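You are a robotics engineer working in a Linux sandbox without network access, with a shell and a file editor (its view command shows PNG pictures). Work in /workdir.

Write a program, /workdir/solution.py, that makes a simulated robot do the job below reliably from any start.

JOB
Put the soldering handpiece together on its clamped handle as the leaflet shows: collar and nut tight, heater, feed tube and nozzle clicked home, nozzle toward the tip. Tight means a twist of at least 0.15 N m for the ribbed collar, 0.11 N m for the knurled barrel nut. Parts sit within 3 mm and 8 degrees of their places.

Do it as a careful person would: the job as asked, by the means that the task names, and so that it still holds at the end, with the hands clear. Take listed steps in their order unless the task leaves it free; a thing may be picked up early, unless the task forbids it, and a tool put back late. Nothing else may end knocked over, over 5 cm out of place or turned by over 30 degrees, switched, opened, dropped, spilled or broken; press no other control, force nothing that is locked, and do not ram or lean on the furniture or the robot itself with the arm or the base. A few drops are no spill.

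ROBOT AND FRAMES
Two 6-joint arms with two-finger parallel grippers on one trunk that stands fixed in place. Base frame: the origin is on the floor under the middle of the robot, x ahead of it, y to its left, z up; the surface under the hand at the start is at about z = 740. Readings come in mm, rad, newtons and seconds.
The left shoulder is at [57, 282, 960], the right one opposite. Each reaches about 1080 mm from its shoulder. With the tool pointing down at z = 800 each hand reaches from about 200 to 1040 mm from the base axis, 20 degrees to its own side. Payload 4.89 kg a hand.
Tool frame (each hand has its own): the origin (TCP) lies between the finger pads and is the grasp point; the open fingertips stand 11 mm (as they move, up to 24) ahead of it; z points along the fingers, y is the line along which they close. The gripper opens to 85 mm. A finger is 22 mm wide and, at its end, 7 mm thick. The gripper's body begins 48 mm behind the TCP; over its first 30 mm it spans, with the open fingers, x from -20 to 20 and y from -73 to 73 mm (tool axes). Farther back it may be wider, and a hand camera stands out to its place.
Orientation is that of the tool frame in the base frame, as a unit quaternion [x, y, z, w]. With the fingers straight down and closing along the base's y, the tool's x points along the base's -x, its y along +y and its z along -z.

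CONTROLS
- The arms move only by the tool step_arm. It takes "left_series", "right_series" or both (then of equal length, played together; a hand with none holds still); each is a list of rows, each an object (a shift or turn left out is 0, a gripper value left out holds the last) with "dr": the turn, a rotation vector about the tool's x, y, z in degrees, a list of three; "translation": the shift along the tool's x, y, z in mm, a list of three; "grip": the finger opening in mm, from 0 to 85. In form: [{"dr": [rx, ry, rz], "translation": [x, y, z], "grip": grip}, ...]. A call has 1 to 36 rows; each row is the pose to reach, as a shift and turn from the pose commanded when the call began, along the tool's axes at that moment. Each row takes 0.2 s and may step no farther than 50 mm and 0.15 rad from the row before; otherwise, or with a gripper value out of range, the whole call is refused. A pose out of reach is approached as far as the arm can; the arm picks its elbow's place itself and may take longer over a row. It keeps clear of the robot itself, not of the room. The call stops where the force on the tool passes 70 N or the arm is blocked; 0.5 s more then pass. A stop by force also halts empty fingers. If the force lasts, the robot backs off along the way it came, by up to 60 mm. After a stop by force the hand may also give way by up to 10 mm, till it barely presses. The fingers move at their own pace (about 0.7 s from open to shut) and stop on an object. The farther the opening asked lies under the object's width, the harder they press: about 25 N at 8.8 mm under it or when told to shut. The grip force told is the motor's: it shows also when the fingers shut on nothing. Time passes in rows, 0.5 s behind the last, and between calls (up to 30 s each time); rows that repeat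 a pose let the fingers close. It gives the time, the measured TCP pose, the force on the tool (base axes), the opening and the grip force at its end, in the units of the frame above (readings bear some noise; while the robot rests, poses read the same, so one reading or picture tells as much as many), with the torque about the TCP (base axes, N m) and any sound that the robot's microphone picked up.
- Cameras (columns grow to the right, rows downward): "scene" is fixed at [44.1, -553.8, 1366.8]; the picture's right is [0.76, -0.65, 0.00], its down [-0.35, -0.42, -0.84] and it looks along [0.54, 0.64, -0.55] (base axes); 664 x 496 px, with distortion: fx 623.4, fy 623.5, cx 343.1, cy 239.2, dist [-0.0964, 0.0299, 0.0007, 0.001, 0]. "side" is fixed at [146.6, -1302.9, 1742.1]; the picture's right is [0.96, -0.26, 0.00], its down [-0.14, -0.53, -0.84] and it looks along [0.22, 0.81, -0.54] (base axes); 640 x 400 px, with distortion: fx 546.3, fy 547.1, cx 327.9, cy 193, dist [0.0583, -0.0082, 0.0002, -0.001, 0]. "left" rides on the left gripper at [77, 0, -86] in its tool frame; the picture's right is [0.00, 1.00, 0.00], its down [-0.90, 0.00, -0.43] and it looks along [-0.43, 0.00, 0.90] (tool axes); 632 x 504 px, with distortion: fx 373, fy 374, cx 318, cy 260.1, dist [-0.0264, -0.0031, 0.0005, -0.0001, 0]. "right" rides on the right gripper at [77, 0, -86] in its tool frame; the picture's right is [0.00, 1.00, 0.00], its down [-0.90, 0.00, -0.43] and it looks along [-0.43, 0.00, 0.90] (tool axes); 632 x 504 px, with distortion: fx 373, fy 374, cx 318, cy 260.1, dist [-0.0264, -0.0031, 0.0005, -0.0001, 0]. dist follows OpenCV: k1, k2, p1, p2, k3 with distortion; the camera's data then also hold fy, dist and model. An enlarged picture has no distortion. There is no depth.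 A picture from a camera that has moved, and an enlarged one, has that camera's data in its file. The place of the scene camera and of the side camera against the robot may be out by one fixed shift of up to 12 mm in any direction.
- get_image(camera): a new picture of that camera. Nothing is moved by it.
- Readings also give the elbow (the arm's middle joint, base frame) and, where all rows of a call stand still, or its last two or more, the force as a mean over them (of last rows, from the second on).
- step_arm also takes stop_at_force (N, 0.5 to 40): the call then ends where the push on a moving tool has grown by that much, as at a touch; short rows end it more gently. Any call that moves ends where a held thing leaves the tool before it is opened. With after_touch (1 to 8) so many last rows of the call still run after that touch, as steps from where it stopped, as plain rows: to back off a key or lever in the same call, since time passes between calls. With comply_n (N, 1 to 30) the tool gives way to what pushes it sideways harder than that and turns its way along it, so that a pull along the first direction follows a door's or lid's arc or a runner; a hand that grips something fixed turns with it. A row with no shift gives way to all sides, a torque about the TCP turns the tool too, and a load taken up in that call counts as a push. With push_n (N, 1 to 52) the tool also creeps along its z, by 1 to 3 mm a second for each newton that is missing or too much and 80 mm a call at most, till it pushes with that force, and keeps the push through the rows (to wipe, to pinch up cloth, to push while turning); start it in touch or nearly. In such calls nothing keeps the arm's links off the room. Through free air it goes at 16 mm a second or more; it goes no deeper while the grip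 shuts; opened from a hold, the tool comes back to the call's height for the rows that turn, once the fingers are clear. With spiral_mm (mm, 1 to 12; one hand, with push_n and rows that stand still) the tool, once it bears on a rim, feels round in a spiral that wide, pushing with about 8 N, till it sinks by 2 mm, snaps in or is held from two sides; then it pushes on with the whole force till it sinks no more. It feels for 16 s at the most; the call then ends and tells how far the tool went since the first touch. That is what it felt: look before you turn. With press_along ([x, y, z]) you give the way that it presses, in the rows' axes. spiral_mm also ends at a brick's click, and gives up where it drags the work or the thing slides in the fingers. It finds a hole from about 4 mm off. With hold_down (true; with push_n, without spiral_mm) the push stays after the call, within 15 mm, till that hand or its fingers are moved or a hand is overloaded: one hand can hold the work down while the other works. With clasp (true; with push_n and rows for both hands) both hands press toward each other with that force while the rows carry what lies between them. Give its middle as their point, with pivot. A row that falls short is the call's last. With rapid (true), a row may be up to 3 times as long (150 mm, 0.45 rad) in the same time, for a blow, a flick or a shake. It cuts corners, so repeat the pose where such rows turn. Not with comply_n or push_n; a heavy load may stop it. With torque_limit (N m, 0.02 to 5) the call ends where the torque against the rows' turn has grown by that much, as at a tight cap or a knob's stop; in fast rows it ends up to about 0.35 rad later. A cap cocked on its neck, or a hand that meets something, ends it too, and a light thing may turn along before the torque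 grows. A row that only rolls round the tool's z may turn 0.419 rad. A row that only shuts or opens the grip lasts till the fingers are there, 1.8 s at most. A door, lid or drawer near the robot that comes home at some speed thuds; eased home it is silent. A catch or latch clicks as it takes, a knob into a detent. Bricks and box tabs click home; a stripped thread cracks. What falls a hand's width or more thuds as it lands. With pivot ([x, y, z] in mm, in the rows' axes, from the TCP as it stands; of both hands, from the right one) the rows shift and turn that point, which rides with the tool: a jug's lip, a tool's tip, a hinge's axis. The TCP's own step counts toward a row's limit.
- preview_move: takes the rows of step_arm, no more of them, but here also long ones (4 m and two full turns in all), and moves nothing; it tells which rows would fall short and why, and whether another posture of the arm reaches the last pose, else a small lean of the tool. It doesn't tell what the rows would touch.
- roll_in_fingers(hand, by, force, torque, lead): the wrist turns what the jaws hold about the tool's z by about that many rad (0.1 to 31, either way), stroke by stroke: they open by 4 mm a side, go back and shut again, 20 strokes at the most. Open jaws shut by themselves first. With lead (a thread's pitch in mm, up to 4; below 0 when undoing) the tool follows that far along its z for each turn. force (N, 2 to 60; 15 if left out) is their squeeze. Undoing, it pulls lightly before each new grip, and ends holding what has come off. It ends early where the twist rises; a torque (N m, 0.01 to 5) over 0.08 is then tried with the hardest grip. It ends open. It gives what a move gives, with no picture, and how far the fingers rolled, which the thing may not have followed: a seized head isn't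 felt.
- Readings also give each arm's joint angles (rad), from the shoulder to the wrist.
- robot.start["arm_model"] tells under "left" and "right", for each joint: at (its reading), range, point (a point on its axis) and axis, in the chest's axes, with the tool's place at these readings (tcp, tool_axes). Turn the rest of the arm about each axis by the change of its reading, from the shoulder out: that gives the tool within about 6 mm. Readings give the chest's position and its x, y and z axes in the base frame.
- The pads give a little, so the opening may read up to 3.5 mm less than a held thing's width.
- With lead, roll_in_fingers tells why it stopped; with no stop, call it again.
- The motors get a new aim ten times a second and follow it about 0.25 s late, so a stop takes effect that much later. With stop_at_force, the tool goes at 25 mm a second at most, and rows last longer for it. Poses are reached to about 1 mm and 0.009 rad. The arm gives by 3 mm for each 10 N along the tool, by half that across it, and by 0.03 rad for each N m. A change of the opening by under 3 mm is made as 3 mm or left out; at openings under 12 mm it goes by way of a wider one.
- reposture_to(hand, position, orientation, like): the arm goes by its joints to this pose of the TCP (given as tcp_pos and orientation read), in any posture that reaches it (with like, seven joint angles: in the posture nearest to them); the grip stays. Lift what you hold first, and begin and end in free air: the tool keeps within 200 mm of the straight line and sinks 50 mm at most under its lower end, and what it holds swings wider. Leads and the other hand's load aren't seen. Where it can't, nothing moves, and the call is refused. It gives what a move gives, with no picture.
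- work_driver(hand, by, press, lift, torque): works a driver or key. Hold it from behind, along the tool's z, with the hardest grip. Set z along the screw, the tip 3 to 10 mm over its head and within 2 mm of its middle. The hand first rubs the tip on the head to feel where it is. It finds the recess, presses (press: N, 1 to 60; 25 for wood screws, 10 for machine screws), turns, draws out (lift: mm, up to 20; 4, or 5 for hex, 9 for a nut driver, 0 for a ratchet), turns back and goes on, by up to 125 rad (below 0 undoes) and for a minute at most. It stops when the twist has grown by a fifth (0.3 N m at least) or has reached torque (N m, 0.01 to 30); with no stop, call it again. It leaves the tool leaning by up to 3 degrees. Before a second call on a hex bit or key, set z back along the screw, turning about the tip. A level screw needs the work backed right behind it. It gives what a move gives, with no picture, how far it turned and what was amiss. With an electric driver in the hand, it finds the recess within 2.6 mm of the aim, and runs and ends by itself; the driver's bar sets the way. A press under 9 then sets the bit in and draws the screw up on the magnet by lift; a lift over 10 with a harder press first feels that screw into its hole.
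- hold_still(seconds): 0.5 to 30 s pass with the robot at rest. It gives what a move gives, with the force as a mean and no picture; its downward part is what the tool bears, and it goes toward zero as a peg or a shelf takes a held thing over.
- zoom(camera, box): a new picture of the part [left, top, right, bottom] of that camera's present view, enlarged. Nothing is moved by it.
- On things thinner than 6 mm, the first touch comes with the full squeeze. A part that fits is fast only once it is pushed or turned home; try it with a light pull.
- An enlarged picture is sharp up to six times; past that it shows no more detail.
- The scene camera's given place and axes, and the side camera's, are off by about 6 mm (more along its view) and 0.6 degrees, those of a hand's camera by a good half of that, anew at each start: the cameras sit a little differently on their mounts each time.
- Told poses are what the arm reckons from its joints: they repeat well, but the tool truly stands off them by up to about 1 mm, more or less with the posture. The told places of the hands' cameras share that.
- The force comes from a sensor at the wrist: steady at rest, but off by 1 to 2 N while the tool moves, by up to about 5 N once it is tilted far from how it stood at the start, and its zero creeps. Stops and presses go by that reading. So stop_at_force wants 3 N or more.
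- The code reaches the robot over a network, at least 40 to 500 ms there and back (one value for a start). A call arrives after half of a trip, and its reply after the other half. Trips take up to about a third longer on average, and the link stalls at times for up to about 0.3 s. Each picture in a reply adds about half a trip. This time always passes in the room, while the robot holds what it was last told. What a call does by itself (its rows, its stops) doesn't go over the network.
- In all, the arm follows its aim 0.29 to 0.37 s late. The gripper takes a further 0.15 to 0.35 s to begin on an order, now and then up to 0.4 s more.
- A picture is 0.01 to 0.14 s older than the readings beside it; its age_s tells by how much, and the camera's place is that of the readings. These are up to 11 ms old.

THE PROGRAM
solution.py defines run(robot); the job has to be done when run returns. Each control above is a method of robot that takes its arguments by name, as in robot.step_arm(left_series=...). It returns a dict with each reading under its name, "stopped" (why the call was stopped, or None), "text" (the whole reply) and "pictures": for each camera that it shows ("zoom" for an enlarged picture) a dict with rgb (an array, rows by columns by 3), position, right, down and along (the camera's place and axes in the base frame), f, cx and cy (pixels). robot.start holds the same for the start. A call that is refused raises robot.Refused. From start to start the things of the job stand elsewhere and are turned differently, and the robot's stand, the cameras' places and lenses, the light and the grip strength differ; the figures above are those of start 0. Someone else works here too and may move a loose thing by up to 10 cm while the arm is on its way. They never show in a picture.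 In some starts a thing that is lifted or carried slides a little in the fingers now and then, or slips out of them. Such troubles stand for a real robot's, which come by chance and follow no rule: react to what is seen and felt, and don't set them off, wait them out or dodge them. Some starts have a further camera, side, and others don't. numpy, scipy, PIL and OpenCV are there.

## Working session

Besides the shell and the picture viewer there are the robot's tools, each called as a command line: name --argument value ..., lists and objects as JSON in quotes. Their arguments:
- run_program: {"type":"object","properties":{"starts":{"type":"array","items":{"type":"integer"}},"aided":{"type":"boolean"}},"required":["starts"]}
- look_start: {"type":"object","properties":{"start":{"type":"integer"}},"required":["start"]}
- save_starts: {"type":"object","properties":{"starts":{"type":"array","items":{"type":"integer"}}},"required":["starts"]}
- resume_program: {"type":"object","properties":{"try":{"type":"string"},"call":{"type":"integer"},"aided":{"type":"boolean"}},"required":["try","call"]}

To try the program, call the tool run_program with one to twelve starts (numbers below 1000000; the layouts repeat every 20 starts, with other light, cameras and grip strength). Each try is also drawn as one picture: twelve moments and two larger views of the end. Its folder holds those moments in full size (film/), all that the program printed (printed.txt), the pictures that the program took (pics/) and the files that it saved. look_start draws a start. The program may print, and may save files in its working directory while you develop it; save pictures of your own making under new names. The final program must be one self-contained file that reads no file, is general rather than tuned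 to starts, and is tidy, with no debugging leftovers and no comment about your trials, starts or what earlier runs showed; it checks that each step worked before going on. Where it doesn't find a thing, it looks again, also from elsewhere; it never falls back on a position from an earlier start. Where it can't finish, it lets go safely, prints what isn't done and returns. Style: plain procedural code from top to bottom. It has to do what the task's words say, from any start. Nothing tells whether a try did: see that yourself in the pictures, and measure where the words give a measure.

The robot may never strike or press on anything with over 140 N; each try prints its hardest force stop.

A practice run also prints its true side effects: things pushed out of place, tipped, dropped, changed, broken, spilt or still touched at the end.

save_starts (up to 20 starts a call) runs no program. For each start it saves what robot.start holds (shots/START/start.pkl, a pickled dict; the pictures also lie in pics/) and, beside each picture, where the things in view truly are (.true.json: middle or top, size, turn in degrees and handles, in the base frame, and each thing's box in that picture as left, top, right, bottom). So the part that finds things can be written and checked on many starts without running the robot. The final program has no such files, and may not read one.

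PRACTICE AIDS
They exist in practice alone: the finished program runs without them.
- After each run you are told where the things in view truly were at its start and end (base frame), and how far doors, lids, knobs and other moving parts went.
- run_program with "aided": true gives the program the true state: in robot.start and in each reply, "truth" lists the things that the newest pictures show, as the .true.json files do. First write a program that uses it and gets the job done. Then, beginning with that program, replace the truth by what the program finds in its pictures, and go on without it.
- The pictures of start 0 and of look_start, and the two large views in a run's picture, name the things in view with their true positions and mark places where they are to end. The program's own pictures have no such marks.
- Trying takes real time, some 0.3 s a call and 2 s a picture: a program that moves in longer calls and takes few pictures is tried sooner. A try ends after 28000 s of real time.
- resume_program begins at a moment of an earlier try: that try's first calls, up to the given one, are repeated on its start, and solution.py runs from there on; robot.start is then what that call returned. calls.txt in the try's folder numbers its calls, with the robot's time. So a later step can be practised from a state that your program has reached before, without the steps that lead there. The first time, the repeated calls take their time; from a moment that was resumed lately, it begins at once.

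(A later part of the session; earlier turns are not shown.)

```bash
cd /workdir && wc -l src/*.py && cat src/00_head.py src/05_debug.py src/10_geometry.py
```

```text
    9 src/00_head.py
   33 src/05_debug.py
  157 src/10_geometry.py
   90 src/20_parts.py
  187 src/30_vision.py
  201 src/40_motion.py
  186 src/50_planning.py
  132 src/60_finding.py
  124 src/65_survey.py
  244 src/70_handling.py
  150 src/90_main.py
 1513 total
"""Assembles the soldering handpiece on its clamped handle."""
import functools
import itertools
import math

import cv2
import numpy as np
from scipy.optimize import least_squares
from scipy.spatial.transform import Rotation
import pickle, time, zlib  #D
np.set_printoptions(precision=2, suppress=True, linewidth=170)  #D
DBG = {'n': 0, 'calls': 0}  #D
def trace(control, arguments, reply):  #D
    DBG['calls'] += 1  #D
    if control in ('zoom', 'get_image'): return  #D
    extra = [l for l in reply['text'].split('\n') if not l.startswith(('left_', 'right_', 'chest', 'time_s')) and 'joints allow' not in l]  #D
    a = {k: (len(v) if k.endswith('series') else v) for k, v in arguments.items()}  #D
    h = arguments.get('hand') or ('left' if 'left_series' in arguments else 'right')  #D
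    if extra or len(a) > 1: print('   #%d t=%.0f' % (DBG['calls'], reply.get('time_s', 0)), control, a, reply.get(h + '_tcp_pos'), 'F', reply.get(h + '_contact_force'), 'w', reply.get(h + '_gripper_width'), '|', ' '.join(extra)[:500])  #D
def keep(view):  #D
    view['n'] = DBG['calls']  #D
    pickle.dump({k: v for k, v in view.items() if k in ('eye', 'tool', 'told', 'f', 'centre', 'hand')}, open('v%03d.pkl' % view['n'], 'wb'))  #D
def show(tag, view, items=()):  #D
    im = (255 * (view['rgb'][..., ::-1] / 255.) ** .7).astype(np.uint8).copy()  #D
    for k, (body, T, hid) in enumerate(items):  #D
        uv, _ = edge_pixels(view, outline(body, T, hid, 1.0), T)  #D
        for u in uv[in_picture(view, uv)]: cv2.circle(im, tuple(np.round(u * 16).astype(int)), 13, [(0, 0, 255), (255, 0, 255), (0, 255, 255), (255, 255, 0)][k % 4], -1, cv2.LINE_AA, 4)  #D
    cv2.imwrite('d%03d_%s.jpg' % (view['n'], tag), im)  #D
def show_sights(tag, sights, x):  #D
    for n in {s[0]['n'] for s in sights}:  #D
        mine = [s for s in sights if s[0]['n'] == n]  #D
        show(tag, mine[0][0], [(b, p(x), h) for _, b, p, h in mine])  #D
def snap(tag):  #D
    open('s%03d_%s.pkl.z' % (DBG['calls'], tag), 'wb').write(zlib.compress(pickle.dumps({k: v for k, v in job.items() if k not in ('robot', 'read', 'views')} | {'read': {k: v for k, v in job['read'].items() if k != 'pictures'}})))  #D
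    print('== snap', tag, 'call', DBG['calls'], 't', job['read']['time_s'], 'cpu %.0f' % time.process_time())  #D
import builtins  #D
def start_log():  #D
    log = open('log.txt', 'w')  #D
    def both(*a, **k):  #D
        builtins.print(*a, file=log, flush=True)  #D
        if str(a[0]).startswith(('Setback', 'Giving', 'Not done', 'The hand')): builtins.print('#%d' % DBG['calls'], *a)  #D
    globals()['print'] = both  #D


# ---------------------------------------------------------------- frames

def frame(p=(0, 0, 0), R=None):
    T = np.eye(4)
    T[:3, 3] = p
    if R is not None:
        T[:3, :3] = R
    return T


def shift(x=0.0, y=0.0, z=0.0):
    return frame((x, y, z))


def turn(axis, degrees):
    return frame(R=Rotation.from_euler(axis, degrees, degrees=True).as_matrix())


def nudge(x):
    """A small motion: a shift in mm and a rotation vector in degrees."""
    return frame(x[:3], Rotation.from_rotvec(np.radians(x[3:6])).as_matrix())


def inv(T):
    return frame(-T[:3, :3].T @ T[:3, 3], T[:3, :3].T)


def apply(T, points):
    return np.asarray(points, float) @ T[:3, :3].T + T[:3, 3]


def rotvec(T):
    return np.degrees(Rotation.from_matrix(T[:3, :3]).as_rotvec())


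def heading(v):
    return math.degrees(math.atan2(v[1], v[0]))


def wrap(degrees):
    return (degrees + 180.0) % 360.0 - 180.0


def lean(T):
    """Angle between a frame's z axis and the vertical."""
    return math.degrees(math.acos(np.clip(T[2, 2], -1, 1)))


# ---------------------------------------------------------------- solids

def block(xs, ys, zs, at=None, drawn=True):
    return {'span': np.sort(np.array([xs, ys, zs], float)).T, 'drawn': drawn,
            'at': np.eye(4) if at is None else at}


def lathe(profile, at=None, drawn=True):
    """A turned solid from its closed (radius, height) profile."""
    profile = np.array(profile, float)
    radius, top, low = *profile.max(0), profile[:, 1].min()
    grid = np.zeros((int((top - low + 2) * 10), int((radius + 1) * 10)), np.uint8)
    cv2.fillPoly(grid, [np.round((profile - (0, low - 1)) * 10).astype(np.int32)], 1)
    grid = cv2.erode(grid, np.ones((3, 3), np.uint8), borderType=cv2.BORDER_REPLICATE)
    return dict(block((-radius, radius), (-radius, radius), (low, top), at, drawn), profile=profile, grid=grid > 0)


def surface(body, gap):
    """Points all over a body's faces."""
    pieces = []
    for solid in body:
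        if 'profile' in solid:
            ring = np.vstack([np.linspace(a, b, int(np.linalg.norm(b - a) / gap) + 2)
                              for a, b in zip(solid['profile'], np.roll(solid['profile'], -1, axis=0))])
            a = np.linspace(0, 2 * np.pi, int(2 * np.pi * ring[:, 0].max() / gap) + 4, endpoint=False)
            points = np.stack(np.broadcast_arrays(ring[:, :1] * np.cos(a), ring[:, :1] * np.sin(a), ring[:, 1:]), -1)
        else:
            ticks = [np.linspace(lo, hi, int((hi - lo) / gap) + 2) for lo, hi in solid['span'].T]
            points = np.vstack([np.stack(np.meshgrid(*ticks[:k], solid['span'][:, k], *ticks[k + 1:]), -1).reshape(-1, 3)
                                for k in range(3)])
        pieces.append(apply(solid['at'], points.reshape(-1, 3)))
    return np.vstack(pieces)


def hides(solid, points, eye):
    """Which of the points the solid covers as seen from eye."""
    M = inv(solid['at'])
    p = apply(M, points)
    way = apply(M, eye) - p
    way = way / np.linalg.norm(way, axis=1, keepdims=True) + 1e-9
    a, b = (solid['span'][0] + 0.1 - p) / way, (solid['span'][1] - 0.1 - p) / way
    near, far = np.maximum(np.minimum(a, b).max(1), 0.3), np.maximum(a, b).min(1)
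    hit = near < far
    if 'grid' in solid and hit.any():
        t = near[hit, None] + (far - near)[hit, None] * np.linspace(0, 1, 48) ** 1.5
        q = p[hit, None] + t[..., None] * way[hit, None]
        r = np.minimum(np.round(np.hypot(q[..., 0], q[..., 1]) * 10), solid['grid'].shape[1] - 1).astype(int)
        z = np.round((q[..., 2] - solid['span'][0, 2] + 1) * 10).astype(int)
        hit[hit] = solid['grid'][z, r].any(1)
    return hit


def segment(a, b, gap):
    a, b = np.array(a, float), np.array(b, float)
    length = np.linalg.norm(b - a)
    n = max(1, int(length / gap))
    t = (np.arange(n)[:, None] + 0.5) / n
    return np.hstack([a + t * (b - a), np.tile((b - a) / length, (n, 1))])


def solid_edges(solid, eye, gap):
    """Points with tangents along a solid's creases and its contour as seen from eye."""
    pieces = []
    if 'profile' not in solid:
        lo, hi = solid['span']
        for k in range(3):
            for u, v in itertools.product((lo, hi), repeat=2):
                a = np.zeros(3)
                a[k], a[k - 1], a[k - 2] = lo[k], u[k - 1], v[k - 2]
                b = a.copy()
                b[k] = hi[k]
                pieces.append(segment(a, b, gap))
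    else:
        e = apply(inv(solid['at']), eye)
        far, bearing = max(math.hypot(e[0], e[1]), 1e-6), math.atan2(e[1], e[0])
        profile = solid['profile']
        for (r0, z0), (r1, z1) in zip(profile, np.roll(profile, -1, axis=0)):
            if r0 > 0.4:
                a = np.linspace(0, 2 * np.pi, max(12, int(2 * np.pi * r0 / gap)), endpoint=False)
                pieces.append(np.stack([r0 * np.cos(a), r0 * np.sin(a), z0 + 0 * a,
                                        -np.sin(a), np.cos(a), 0 * a], 1))
            if z1 - z0 > 0.9 and r0 + r1 > 0:
                c = (r0 + (r1 - r0) / (z1 - z0) * (e[2] - z0)) / far
                for a in ((bearing - math.acos(c), bearing + math.acos(c)) if abs(c) < 1 else ()):
                    pieces.append(segment((r0 * math.cos(a), r0 * math.sin(a), z0),
                                          (r1 * math.cos(a), r1 * math.sin(a), z1), gap))
    e = np.vstack(pieces)
    return np.hstack([apply(solid['at'], e[:, :3]), e[:, 3:] @ solid['at'][:3, :3].T])


def outline(body, T, hiders=(), gap=0.8):
    """The visible edges of a body; T and the hiders' frames lead into the camera's frame."""
    e = np.vstack([solid_edges(s, inv(T)[:3, 3], gap) for s in body if s['drawn']])
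    for other, U in [(body, T)] + list(hiders):
        for solid in other:
            e = e[~hides(solid, apply(inv(U) @ T, e[:, :3]), inv(U)[:3, 3])]
    return e


def contour(body, T, edges):
    """The edges along a body's silhouette, with every fourth of the others."""
    eye = inv(T)[:3, 3]
    way = (edges[:, :3] - eye) / np.linalg.norm(edges[:, :3] - eye, axis=1, keepdims=True)
    aside = np.cross(way, edges[:, 3:])
    aside *= 0.4 / (np.linalg.norm(aside, axis=1, keepdims=True) + 1e-9)
    covered = [np.any([hides(solid, edges[:, :3] + 100 * way + s * aside, eye) for solid in body], axis=0) for s in (-1, 1)]
    return edges[~np.all(covered, axis=0) | (np.arange(len(edges)) % 4 == 0)]
```

```bash
cd /workdir && cat src/20_parts.py src/30_vision.py
```

```text
# ---------------------------------------------------------------- the kit
# Parts have their origin at the middle of their lower end, z up as they sit on the handle.
# The handle's origin is on the table, with the lugs toward -y.

SHOULDER, NECK_TOP, EYE, PLATE = 112.0, 130.0, 28.0, 8.0

HANDLE = ([lathe([(0, 91), (10, 91), (17, 106), (17, SHOULDER), (7.6, SHOULDER), (7.6, NECK_TOP), (6, NECK_TOP),
                  (5.2, 129), (5.2, 116), (0, 116)]),
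           lathe([(0, PLATE), (12, PLATE), (12, 91), (0, 91)], drawn=False)]
          + [block((5 * s, 8 * s), (-14.8, -11.8), (SHOULDER, 117)) for s in (-1, 1)])
CLAMP = ([block((-39, 39), (-54, 54), (0, PLATE))]
         + [block((11 * s, 25.5 * s), (-25.5, 25.5), (PLATE, 47), drawn=False) for s in (-1, 1)]
         + [block((-31, 28), (-22, 22), (20, 36), drawn=False)]
         + [lathe([(0, PLATE), (3, PLATE), (3, 9.5), (0, 10)], shift(x, y)) for x in (-30, 30) for y in (-45, 45)])

BODIES = {
    'heater': [lathe([(0, 0), (4.5, 0), (5, 0.5), (5, 19.5), (4.5, 20), (2.5, 20), (2.5, 77.5), (2, 78), (0, 78)])],
    'bracket': [lathe([(8.3, 0), (11.5, 0), (11.5, 7.4), (11.1, 7.8), (8.3, 7.8)]),
                lathe([(2.7, 0), (6.5, 0), (6.5, 7.4), (6.1, 7.8), (3.5, 7.8), (2.7, 7)], shift(EYE)),
                block((10.4, 23), (-4.6, 4.6), (0, 7.8))],
    'collar': [lathe([(8.3, 1), (9.3, 0), (11.8, 0), (12.3, 0.5), (12.3, 17.8), (11.8, 18), (11.6, 20), (10.9, 20.6),
                      (7.8, 20.6), (7.8, 31.2), (3, 31.2), (3, 22), (5.5, 22), (5.5, 12), (8.3, 12)])],
    'spacer': [lathe([(2.8, 0), (4.5, 0), (4.5, 14.5), (4.07, 15), (2.8, 15)])],
    'tip': [lathe([(2.7, 0), (4.5, 0), (4.5, 31.4), (3.1, 32), (3.1, 41.6), (0.6, 56.5), (0, 56.5), (0, 31), (2.7, 31)])],
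    'barrel': [lathe([(4.8, 0), (7.6, 0), (7.6, 1.25), (6.35, 1.25), (6.35, 49), (5.76, 49.5), (3.5, 49.5),
                      (3.5, 46.5), (4.8, 46.5)])],
    'nut': [lathe([(8.3, 0), (11.4, 0), (11.4, 14.4), (11.06, 14.8), (6.7, 14.8), (6.7, 9.6), (8.3, 9.6)])],
    'tube': [lathe([(0, 0), (2.4, 0), (2.4, 8), (5.1, 8), (5.1, 21.3), (4.6, 21.8), (2.4, 21.8), (2.4, 41.7), (5.1, 41.7),
                    (5.1, 55.1), (4.6, 55.6), (1.8, 55.6), (1.8, 62.6), (1, 63.6), (0, 63.6)])],
    'nozzle': [lathe([(2, 0), (5.1, 0), (5.1, 13.1), (4.6, 13.6), (1.58, 13.6), (1.58, 28), (0, 28), (0, 8), (2, 8)]),
               lathe([(0, 2), (1.58, 2), (1.58, 27), (0, 27)], shift(z=29.5) @ turn('y', 50.8))],
}

# seat: the part's place on the handle; hold: the stretch that the fingers may take, and its width;
# mouths: what it passes on its way down, where, and how closely in line; thread: how far over its seat it
# comes to rest before it is screwed down; rests: how it may stand or lie when loose, as (tilt, spin).
OVER_HEATER = ('heater', (0, 0, 78), 0.4)
STANDS, LIES, ON_ITS_HEAD = (0, 0), (90, 0), (180, 0)
PARTS = {
    'heater': dict(seat=shift(z=116), hold=(22, 46, 5), mouths=[('handle', (0, 0, NECK_TOP), 0.4)], clicks=True,
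                   rests=[STANDS, (91.5, 0)]),
    'bracket': dict(seat=shift(z=SHOULDER) @ turn('z', -90), hold=(0, 7.6, 23), keyed=True, rests=[STANDS],
                    mouths=[('heater', (0, 0, 78), 1.5), ('handle', (0, 0, NECK_TOP), 0.4)]),
    'collar': dict(seat=shift(z=120), hold=(0.5, 17.5, 24.8), mouths=[OVER_HEATER], twist=0.15, thread=4.7, brass=False,
                   rests=[(110, 0), STANDS, LIES, ON_ITS_HEAD]),
    'spacer': dict(seat=shift(z=151.5), hold=(3, 14.5, 9), mouths=[OVER_HEATER], brass=True, rests=[STANDS, LIES]),
    'tip': dict(seat=shift(z=166.6), hold=(16, 31, 9), mouths=[OVER_HEATER], rests=[STANDS, LIES]),
    'barrel': dict(seat=shift(z=151.5), hold=(22, 44, 12.7), mouths=[('tip', (0, 0, 56.5), 0.4)],
                   rests=[STANDS, (91.5, 0), ON_ITS_HEAD]),
    'nut': dict(seat=shift(z=144), hold=(3, 14.4, 23), twist=0.11, thread=4.0, brass=True,
                mouths=[('tip', (0, 0, 56.5), 1.5), ('barrel', (0, 0, 49.5), 0.4)], rests=[STANDS, LIES, ON_ITS_HEAD]),
    'tube': dict(seat=shift(0, -EYE, SHOULDER), hold=(42, 55, 10.2), mouths=[('bracket', (EYE, 0, 7.8), 0.4)],
                 clicks=True, rests=[STANDS, LIES]),
    'nozzle': dict(seat=shift(0, -EYE, 168) @ turn('z', 90), hold=(2, 13, 10.2), mouths=[('tube', (0, 0, 63.6), 0.4)],
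                   clicks=True, keyed=True, rests=[STANDS, (90, 80), (90, -80)]),
}
BODIES['handle'] = HANDLE


# ---------------------------------------------------------------- the gripper

DOWN = turn('y', 180)
PALM = -48.0


def fingertip(opening):
    """How far the fingertips stand ahead of the TCP."""
    return math.sqrt(57.1 ** 2 - (opening / 2 - 4.9) ** 2) - 33.2


@functools.cache
def gripper(opening):
    y, tip = opening / 2, fingertip(opening)
    body = []
    for s in (-1, 1):
        body += [block((-11, 11), (s * y, s * (y + 7.5)), (tip - 37.5, tip)),
                 block((-8, 8), (s * (y + 7), s * (y + 15)), (tip - 40, tip - 3)),
                 block((-20, 20), (s * (y + 1), s * (y + 32)), (-62, tip - 38))]
    return body + [block((-21, 21), (-max(66, y + 32), max(66, y + 32)), (-95, PALM)),
                   block((-40, 40), (-42, 42), (-150, -78)),
                   block((40, 100), (-20, 20), (-130, -72)),
                   block((-60, -40), (-28, 28), (-118, -82))]


@functools.cache
def gripper_skin(opening):
    body = gripper(opening)
    return np.vstack([surface(body[0:2] + body[3:5], 2.5), surface(body[2:3] + body[5:], 5)])


# ---------------------------------------------------------------- pictures and edge fitting

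def prepare(raw):
    """A reply's picture as a pinhole view with its told camera frame."""
    rgb = np.ascontiguousarray(raw['rgb'], dtype=np.uint8)
    f, centre = float(raw['f']), np.array([raw['cx'], raw['cy']], float)
    if raw.get('dist') is not None:
        K = np.array([[f, 0, centre[0]], [0, raw.get('fy', f), centre[1]], [0, 0, 1]])
        square = K.copy()
        square[1, 1] = f
        rgb = cv2.undistort(rgb, K, np.array(raw['dist'], float), None, square)
    axes = Rotation.from_matrix(np.array([raw['right'], raw['down'], raw['along']], float).T).as_matrix()
    tone = cv2.GaussianBlur(np.sqrt(rgb.astype(np.float32) + 6) * 16, (0, 0), 0.9)
    return {'rgb': rgb, 'tone': tone, 'f': f, 'centre': centre, 'told': frame(raw['position'], axes)}


def pixels(view, points):
    """Pixel places of points given in the camera's frame."""
    return view['centre'] + view['f'] * points[..., :2] / np.maximum(points[..., 2:], 1.0)


def edge_pixels(view, edges, T):
    a = pixels(view, apply(T, edges[:, :3]))
    t = pixels(view, apply(T, edges[:, :3] + 0.05 * edges[:, 3:])) - a
    t /= np.linalg.norm(t, axis=1, keepdims=True) + 1e-9
    return a, np.stack([-t[:, 1], t[:, 0]], 1)


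def in_picture(view, uv, border=3):
    rows, cols = view['rgb'].shape[:2]
    return np.all((uv > border) & (uv < (cols - 1 - border, rows - 1 - border)), axis=-1)


def sample(image, uv):
    uv = np.asarray(uv, np.float32)
    return cv2.remap(image, uv[..., 0], uv[..., 1], cv2.INTER_LINEAR, borderMode=cv2.BORDER_REPLICATE)


def edge_field(view, shrink=1):
    """Two maps that give, per pixel, how clear an edge is and which way it runs."""
    if ('field', shrink) not in view:
        tone = view['tone']
        if shrink > 1:
            rows, cols = (n // shrink * shrink for n in tone.shape[:2])
            tone = cv2.resize(tone[:rows, :cols], (cols // shrink, rows // shrink), interpolation=cv2.INTER_AREA)
        gx, gy = (cv2.Sobel(tone, cv2.CV_32F, *d, scale=0.125) for d in ((1, 0), (0, 1)))
        xx, yy, xy = (gx * gx).sum(2), (gy * gy).sum(2), (gx * gy).sum(2)
        total = xx + yy + max(2.0, 6 * float(np.percentile(xx + yy, 40))) * shrink
        view['field', shrink] = np.dstack([(xx - yy) / total, 2 * xy / total])
    return view['field', shrink]


def doubled(normals):
    return np.stack([normals[:, 0] ** 2 - normals[:, 1] ** 2, 2 * normals[:, 0] * normals[:, 1]], 1)


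def agreement(view, body, T, hiders=()):
    """How well the picture bears out a body's edges: about 0 for chance, 1 at best."""
    edges = contour(body, T, outline(body, T, hiders))
    uv, normals = edge_pixels(view, edges, T)
    seen = in_picture(view, uv)
    if seen.sum() < 12:
        return 0.0
    return float((sample(edge_field(view), uv[None, seen])[0] * doubled(normals[seen])).sum() / max(seen.sum(), 40))


def slide(view, body, T, reach, hiders=(), shrink=2):
    """Slides a body's outline over the picture by up to reach mm; gives the best score and frame."""
    edges = contour(body, T, outline(body, T, hiders))
    field = edge_field(view, shrink)
    if len(edges) < 12:
        return 0.0, T
    depth = apply(T, edges[:, :3])[:, 2].mean()
    n = int(reach * view['f'] / depth / shrink) + 1
    uv, normals = edge_pixels(view, edges, T)
    seen = in_picture(view, uv, -n * shrink)
    if seen.sum() < 12:
        return 0.0, T
    cells = np.round((uv[seen] + 0.5) / shrink - 0.5).astype(int)
    lo, hi = cells.min(0), cells.max(0)
    stencil = np.zeros((hi[1] - lo[1] + 1, hi[0] - lo[0] + 1, 2), np.float32)
    np.add.at(stencil, (cells[:, 1] - lo[1], cells[:, 0] - lo[0]), doubled(normals[seen]) / seen.sum())
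    window = cv2.warpAffine(field, np.float32([[1, 0, n - lo[0]], [0, 1, n - lo[1]]]),
                            (int(hi[0] - lo[0] + 1 + 2 * n), int(hi[1] - lo[1] + 1 + 2 * n)), flags=cv2.INTER_NEAREST)
    score = cv2.matchTemplate(window, stencil, cv2.TM_CCORR)
    row, col = np.unravel_index(score.argmax(), score.shape)
    step = shrink * depth / view['f']
    return float(score[row, col]), shift((col - n) * step, (row - n) * step) @ T


@functools.cache
def rough_outline(name, way):
    """A thing's edges as seen from far along a way in its own frame."""
    eye = np.array(way) * 450 / np.linalg.norm(way) + middle(name)
    if name == 'handle':
        return outline(HANDLE + CLAMP, frame(-eye), gap=1.8)
    return contour(BODIES[name], frame(-eye), outline(BODIES[name], frame(-eye), gap=1.5))


def sweep(view, name, T, spots, shrink):
    """The agreement of a thing's edges with the picture for each of many nearby shifts of its frame T."""
    into, centre = inv(view['eye']), spots.mean(0)
    at = into @ frame(centre) @ T
    way = inv(at)[:3, 3] - middle(name)
    edges = rough_outline(name, tuple(np.round(8 * way / np.linalg.norm(way))))
    q, steps = np.float32(apply(at, edges[:, :3])).T, np.float32((spots - centre) @ into[:3, :3].T).T
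    scale, origin = np.float32(view['f'] / shrink) / (q[2] + steps[2, :, None]), np.float32((view['centre'] + 0.5) / shrink - 0.5)
    field = cv2.remap(edge_field(view, shrink), (q[0] + steps[0, :, None]) * scale + origin[0],
                      (q[1] + steps[1, :, None]) * scale + origin[1], cv2.INTER_LINEAR)
    return field.reshape(len(spots), -1) @ np.float32(doubled(edge_pixels(view, edges, at)[1])).ravel() / len(edges)


def match_edges(view, edges, T, reach):
    """For each model point the nearest clear edge along its normal, with a weight."""
    uv, normals = edge_pixels(view, edges, T)
    seen = in_picture(view, uv, reach + 2)
    edges, uv, normals = edges[seen], uv[seen], normals[seen]
    if not len(edges):
        return edges, uv, normals, np.zeros(0)
    offsets = np.arange(-reach - 1, reach + 1.01, 0.5)
    line = uv[:, None] + offsets[None, :, None] * normals[:, None]
    along = normals[:, None, ::-1] * (1.5, -1.5)
    tone = sum(sample(view['tone'], line + k * along) for k in (-1, 0, 1)) / 3
    slope = np.linalg.norm(tone[:, 2:] - tone[:, :-2], axis=2)
    mid = slope[:, 1:-1]
    peak = (mid >= slope[:, :-2]) & (mid > slope[:, 2:])
    merit = peak * mid / (mid + 4.0) * np.exp(-0.5 * (offsets[2:-2] / (0.7 * reach)) ** 2)
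    k, i = merit.argmax(1), np.arange(len(edges))
    before, top, after = slope[i, k], slope[i, k + 1], slope[i, k + 2]
    found = offsets[2:-2][k] + 0.25 * (before - after) / np.minimum(before - 2 * top + after, -1e-6)
    good = merit[i, k] > 0
    return edges[good], (uv + found[:, None] * normals)[good], normals[good], (top ** 2 / (top ** 2 + 9.0))[good]


def fit(sights, x, spread, prior=None, reaches=(6, 4, 2.5, 2)):
    """Fits the numbers x so that bodies' edges fall on the pictures' edges.

    A sight is (view, body, x -> the body's frame in the camera's, hiders); spread
    tells how far each number is expected to lie from its prior, by default where it begins."""
    x = np.array(x, float)
    first, spread = np.array(x if prior is None else prior), np.array(spread, float)
    for reach in reaches:
        models = [outline(body, place(x), hiders) for _, body, place, hiders in sights]
        for _ in range(2):
            H, g = np.diag(1 / spread ** 2), (x - first) / spread ** 2
            for (view, _, place, _), model in zip(sights, models):
                T = place(x)
                edges, target, normals, weight = match_edges(view, model, T, reach)
                if len(edges) < 4:
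                    continue
                uv = pixels(view, apply(T, edges[:, :3]))
                miss = ((uv - target) * normals).sum(1)
                J = np.stack([((pixels(view, apply(place(x + d), edges[:, :3])) - uv) * normals).sum(1) / 1e-3
                              for d in np.eye(len(x)) * 1e-3], 1)
                weight = weight / (1 + (miss / (0.35 * reach)) ** 2) / 4.0
                H += J.T @ (J * weight[:, None])
                g += J.T @ (miss * weight)
            x -= np.linalg.solve(H, g)
    return x


def likeliest(sights, guesses, reach):
    """Of several guesses at x, the one whose outlines can be slid onto the clearest edges."""
    return max(guesses, key=lambda x: sum(slide(view, body, place(np.array(x, float)), reach, hiders)[0]
                                          for view, body, place, hiders in sights))


def locate(sights, x, spread, reach):
    """Slides each sight's body into place, then fits x to them all; gives x and each sight's agreement."""
    x, spread, marks = np.array(x, float), np.array(spread, float), []
    for view, body, place, hiders in sights:
        T = place(x)
        edges = outline(body, T, hiders)
        edges = edges[in_picture(view, pixels(view, apply(T, edges[:, :3])))]
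        score, found = slide(view, body, T, reach, hiders)
        if len(edges) and score > 0.2:
            middle = edges[:, :3].mean(0)
            marks.append((place, middle, apply(found, middle)))

    def misses(y):
        seen = [(apply(place(y), middle), found) for place, middle, found in marks]
        return np.concatenate([(y - x) / spread] + [(p[:2] - q[:2] * p[2] / q[2]) / 0.3 for p, q in seen])

    y = fit(sights, least_squares(misses, x, loss='soft_l1', f_scale=3).x, spread, prior=x)
    return y, [agreement(view, body, place(y), hiders) for view, body, place, hiders in sights]
```

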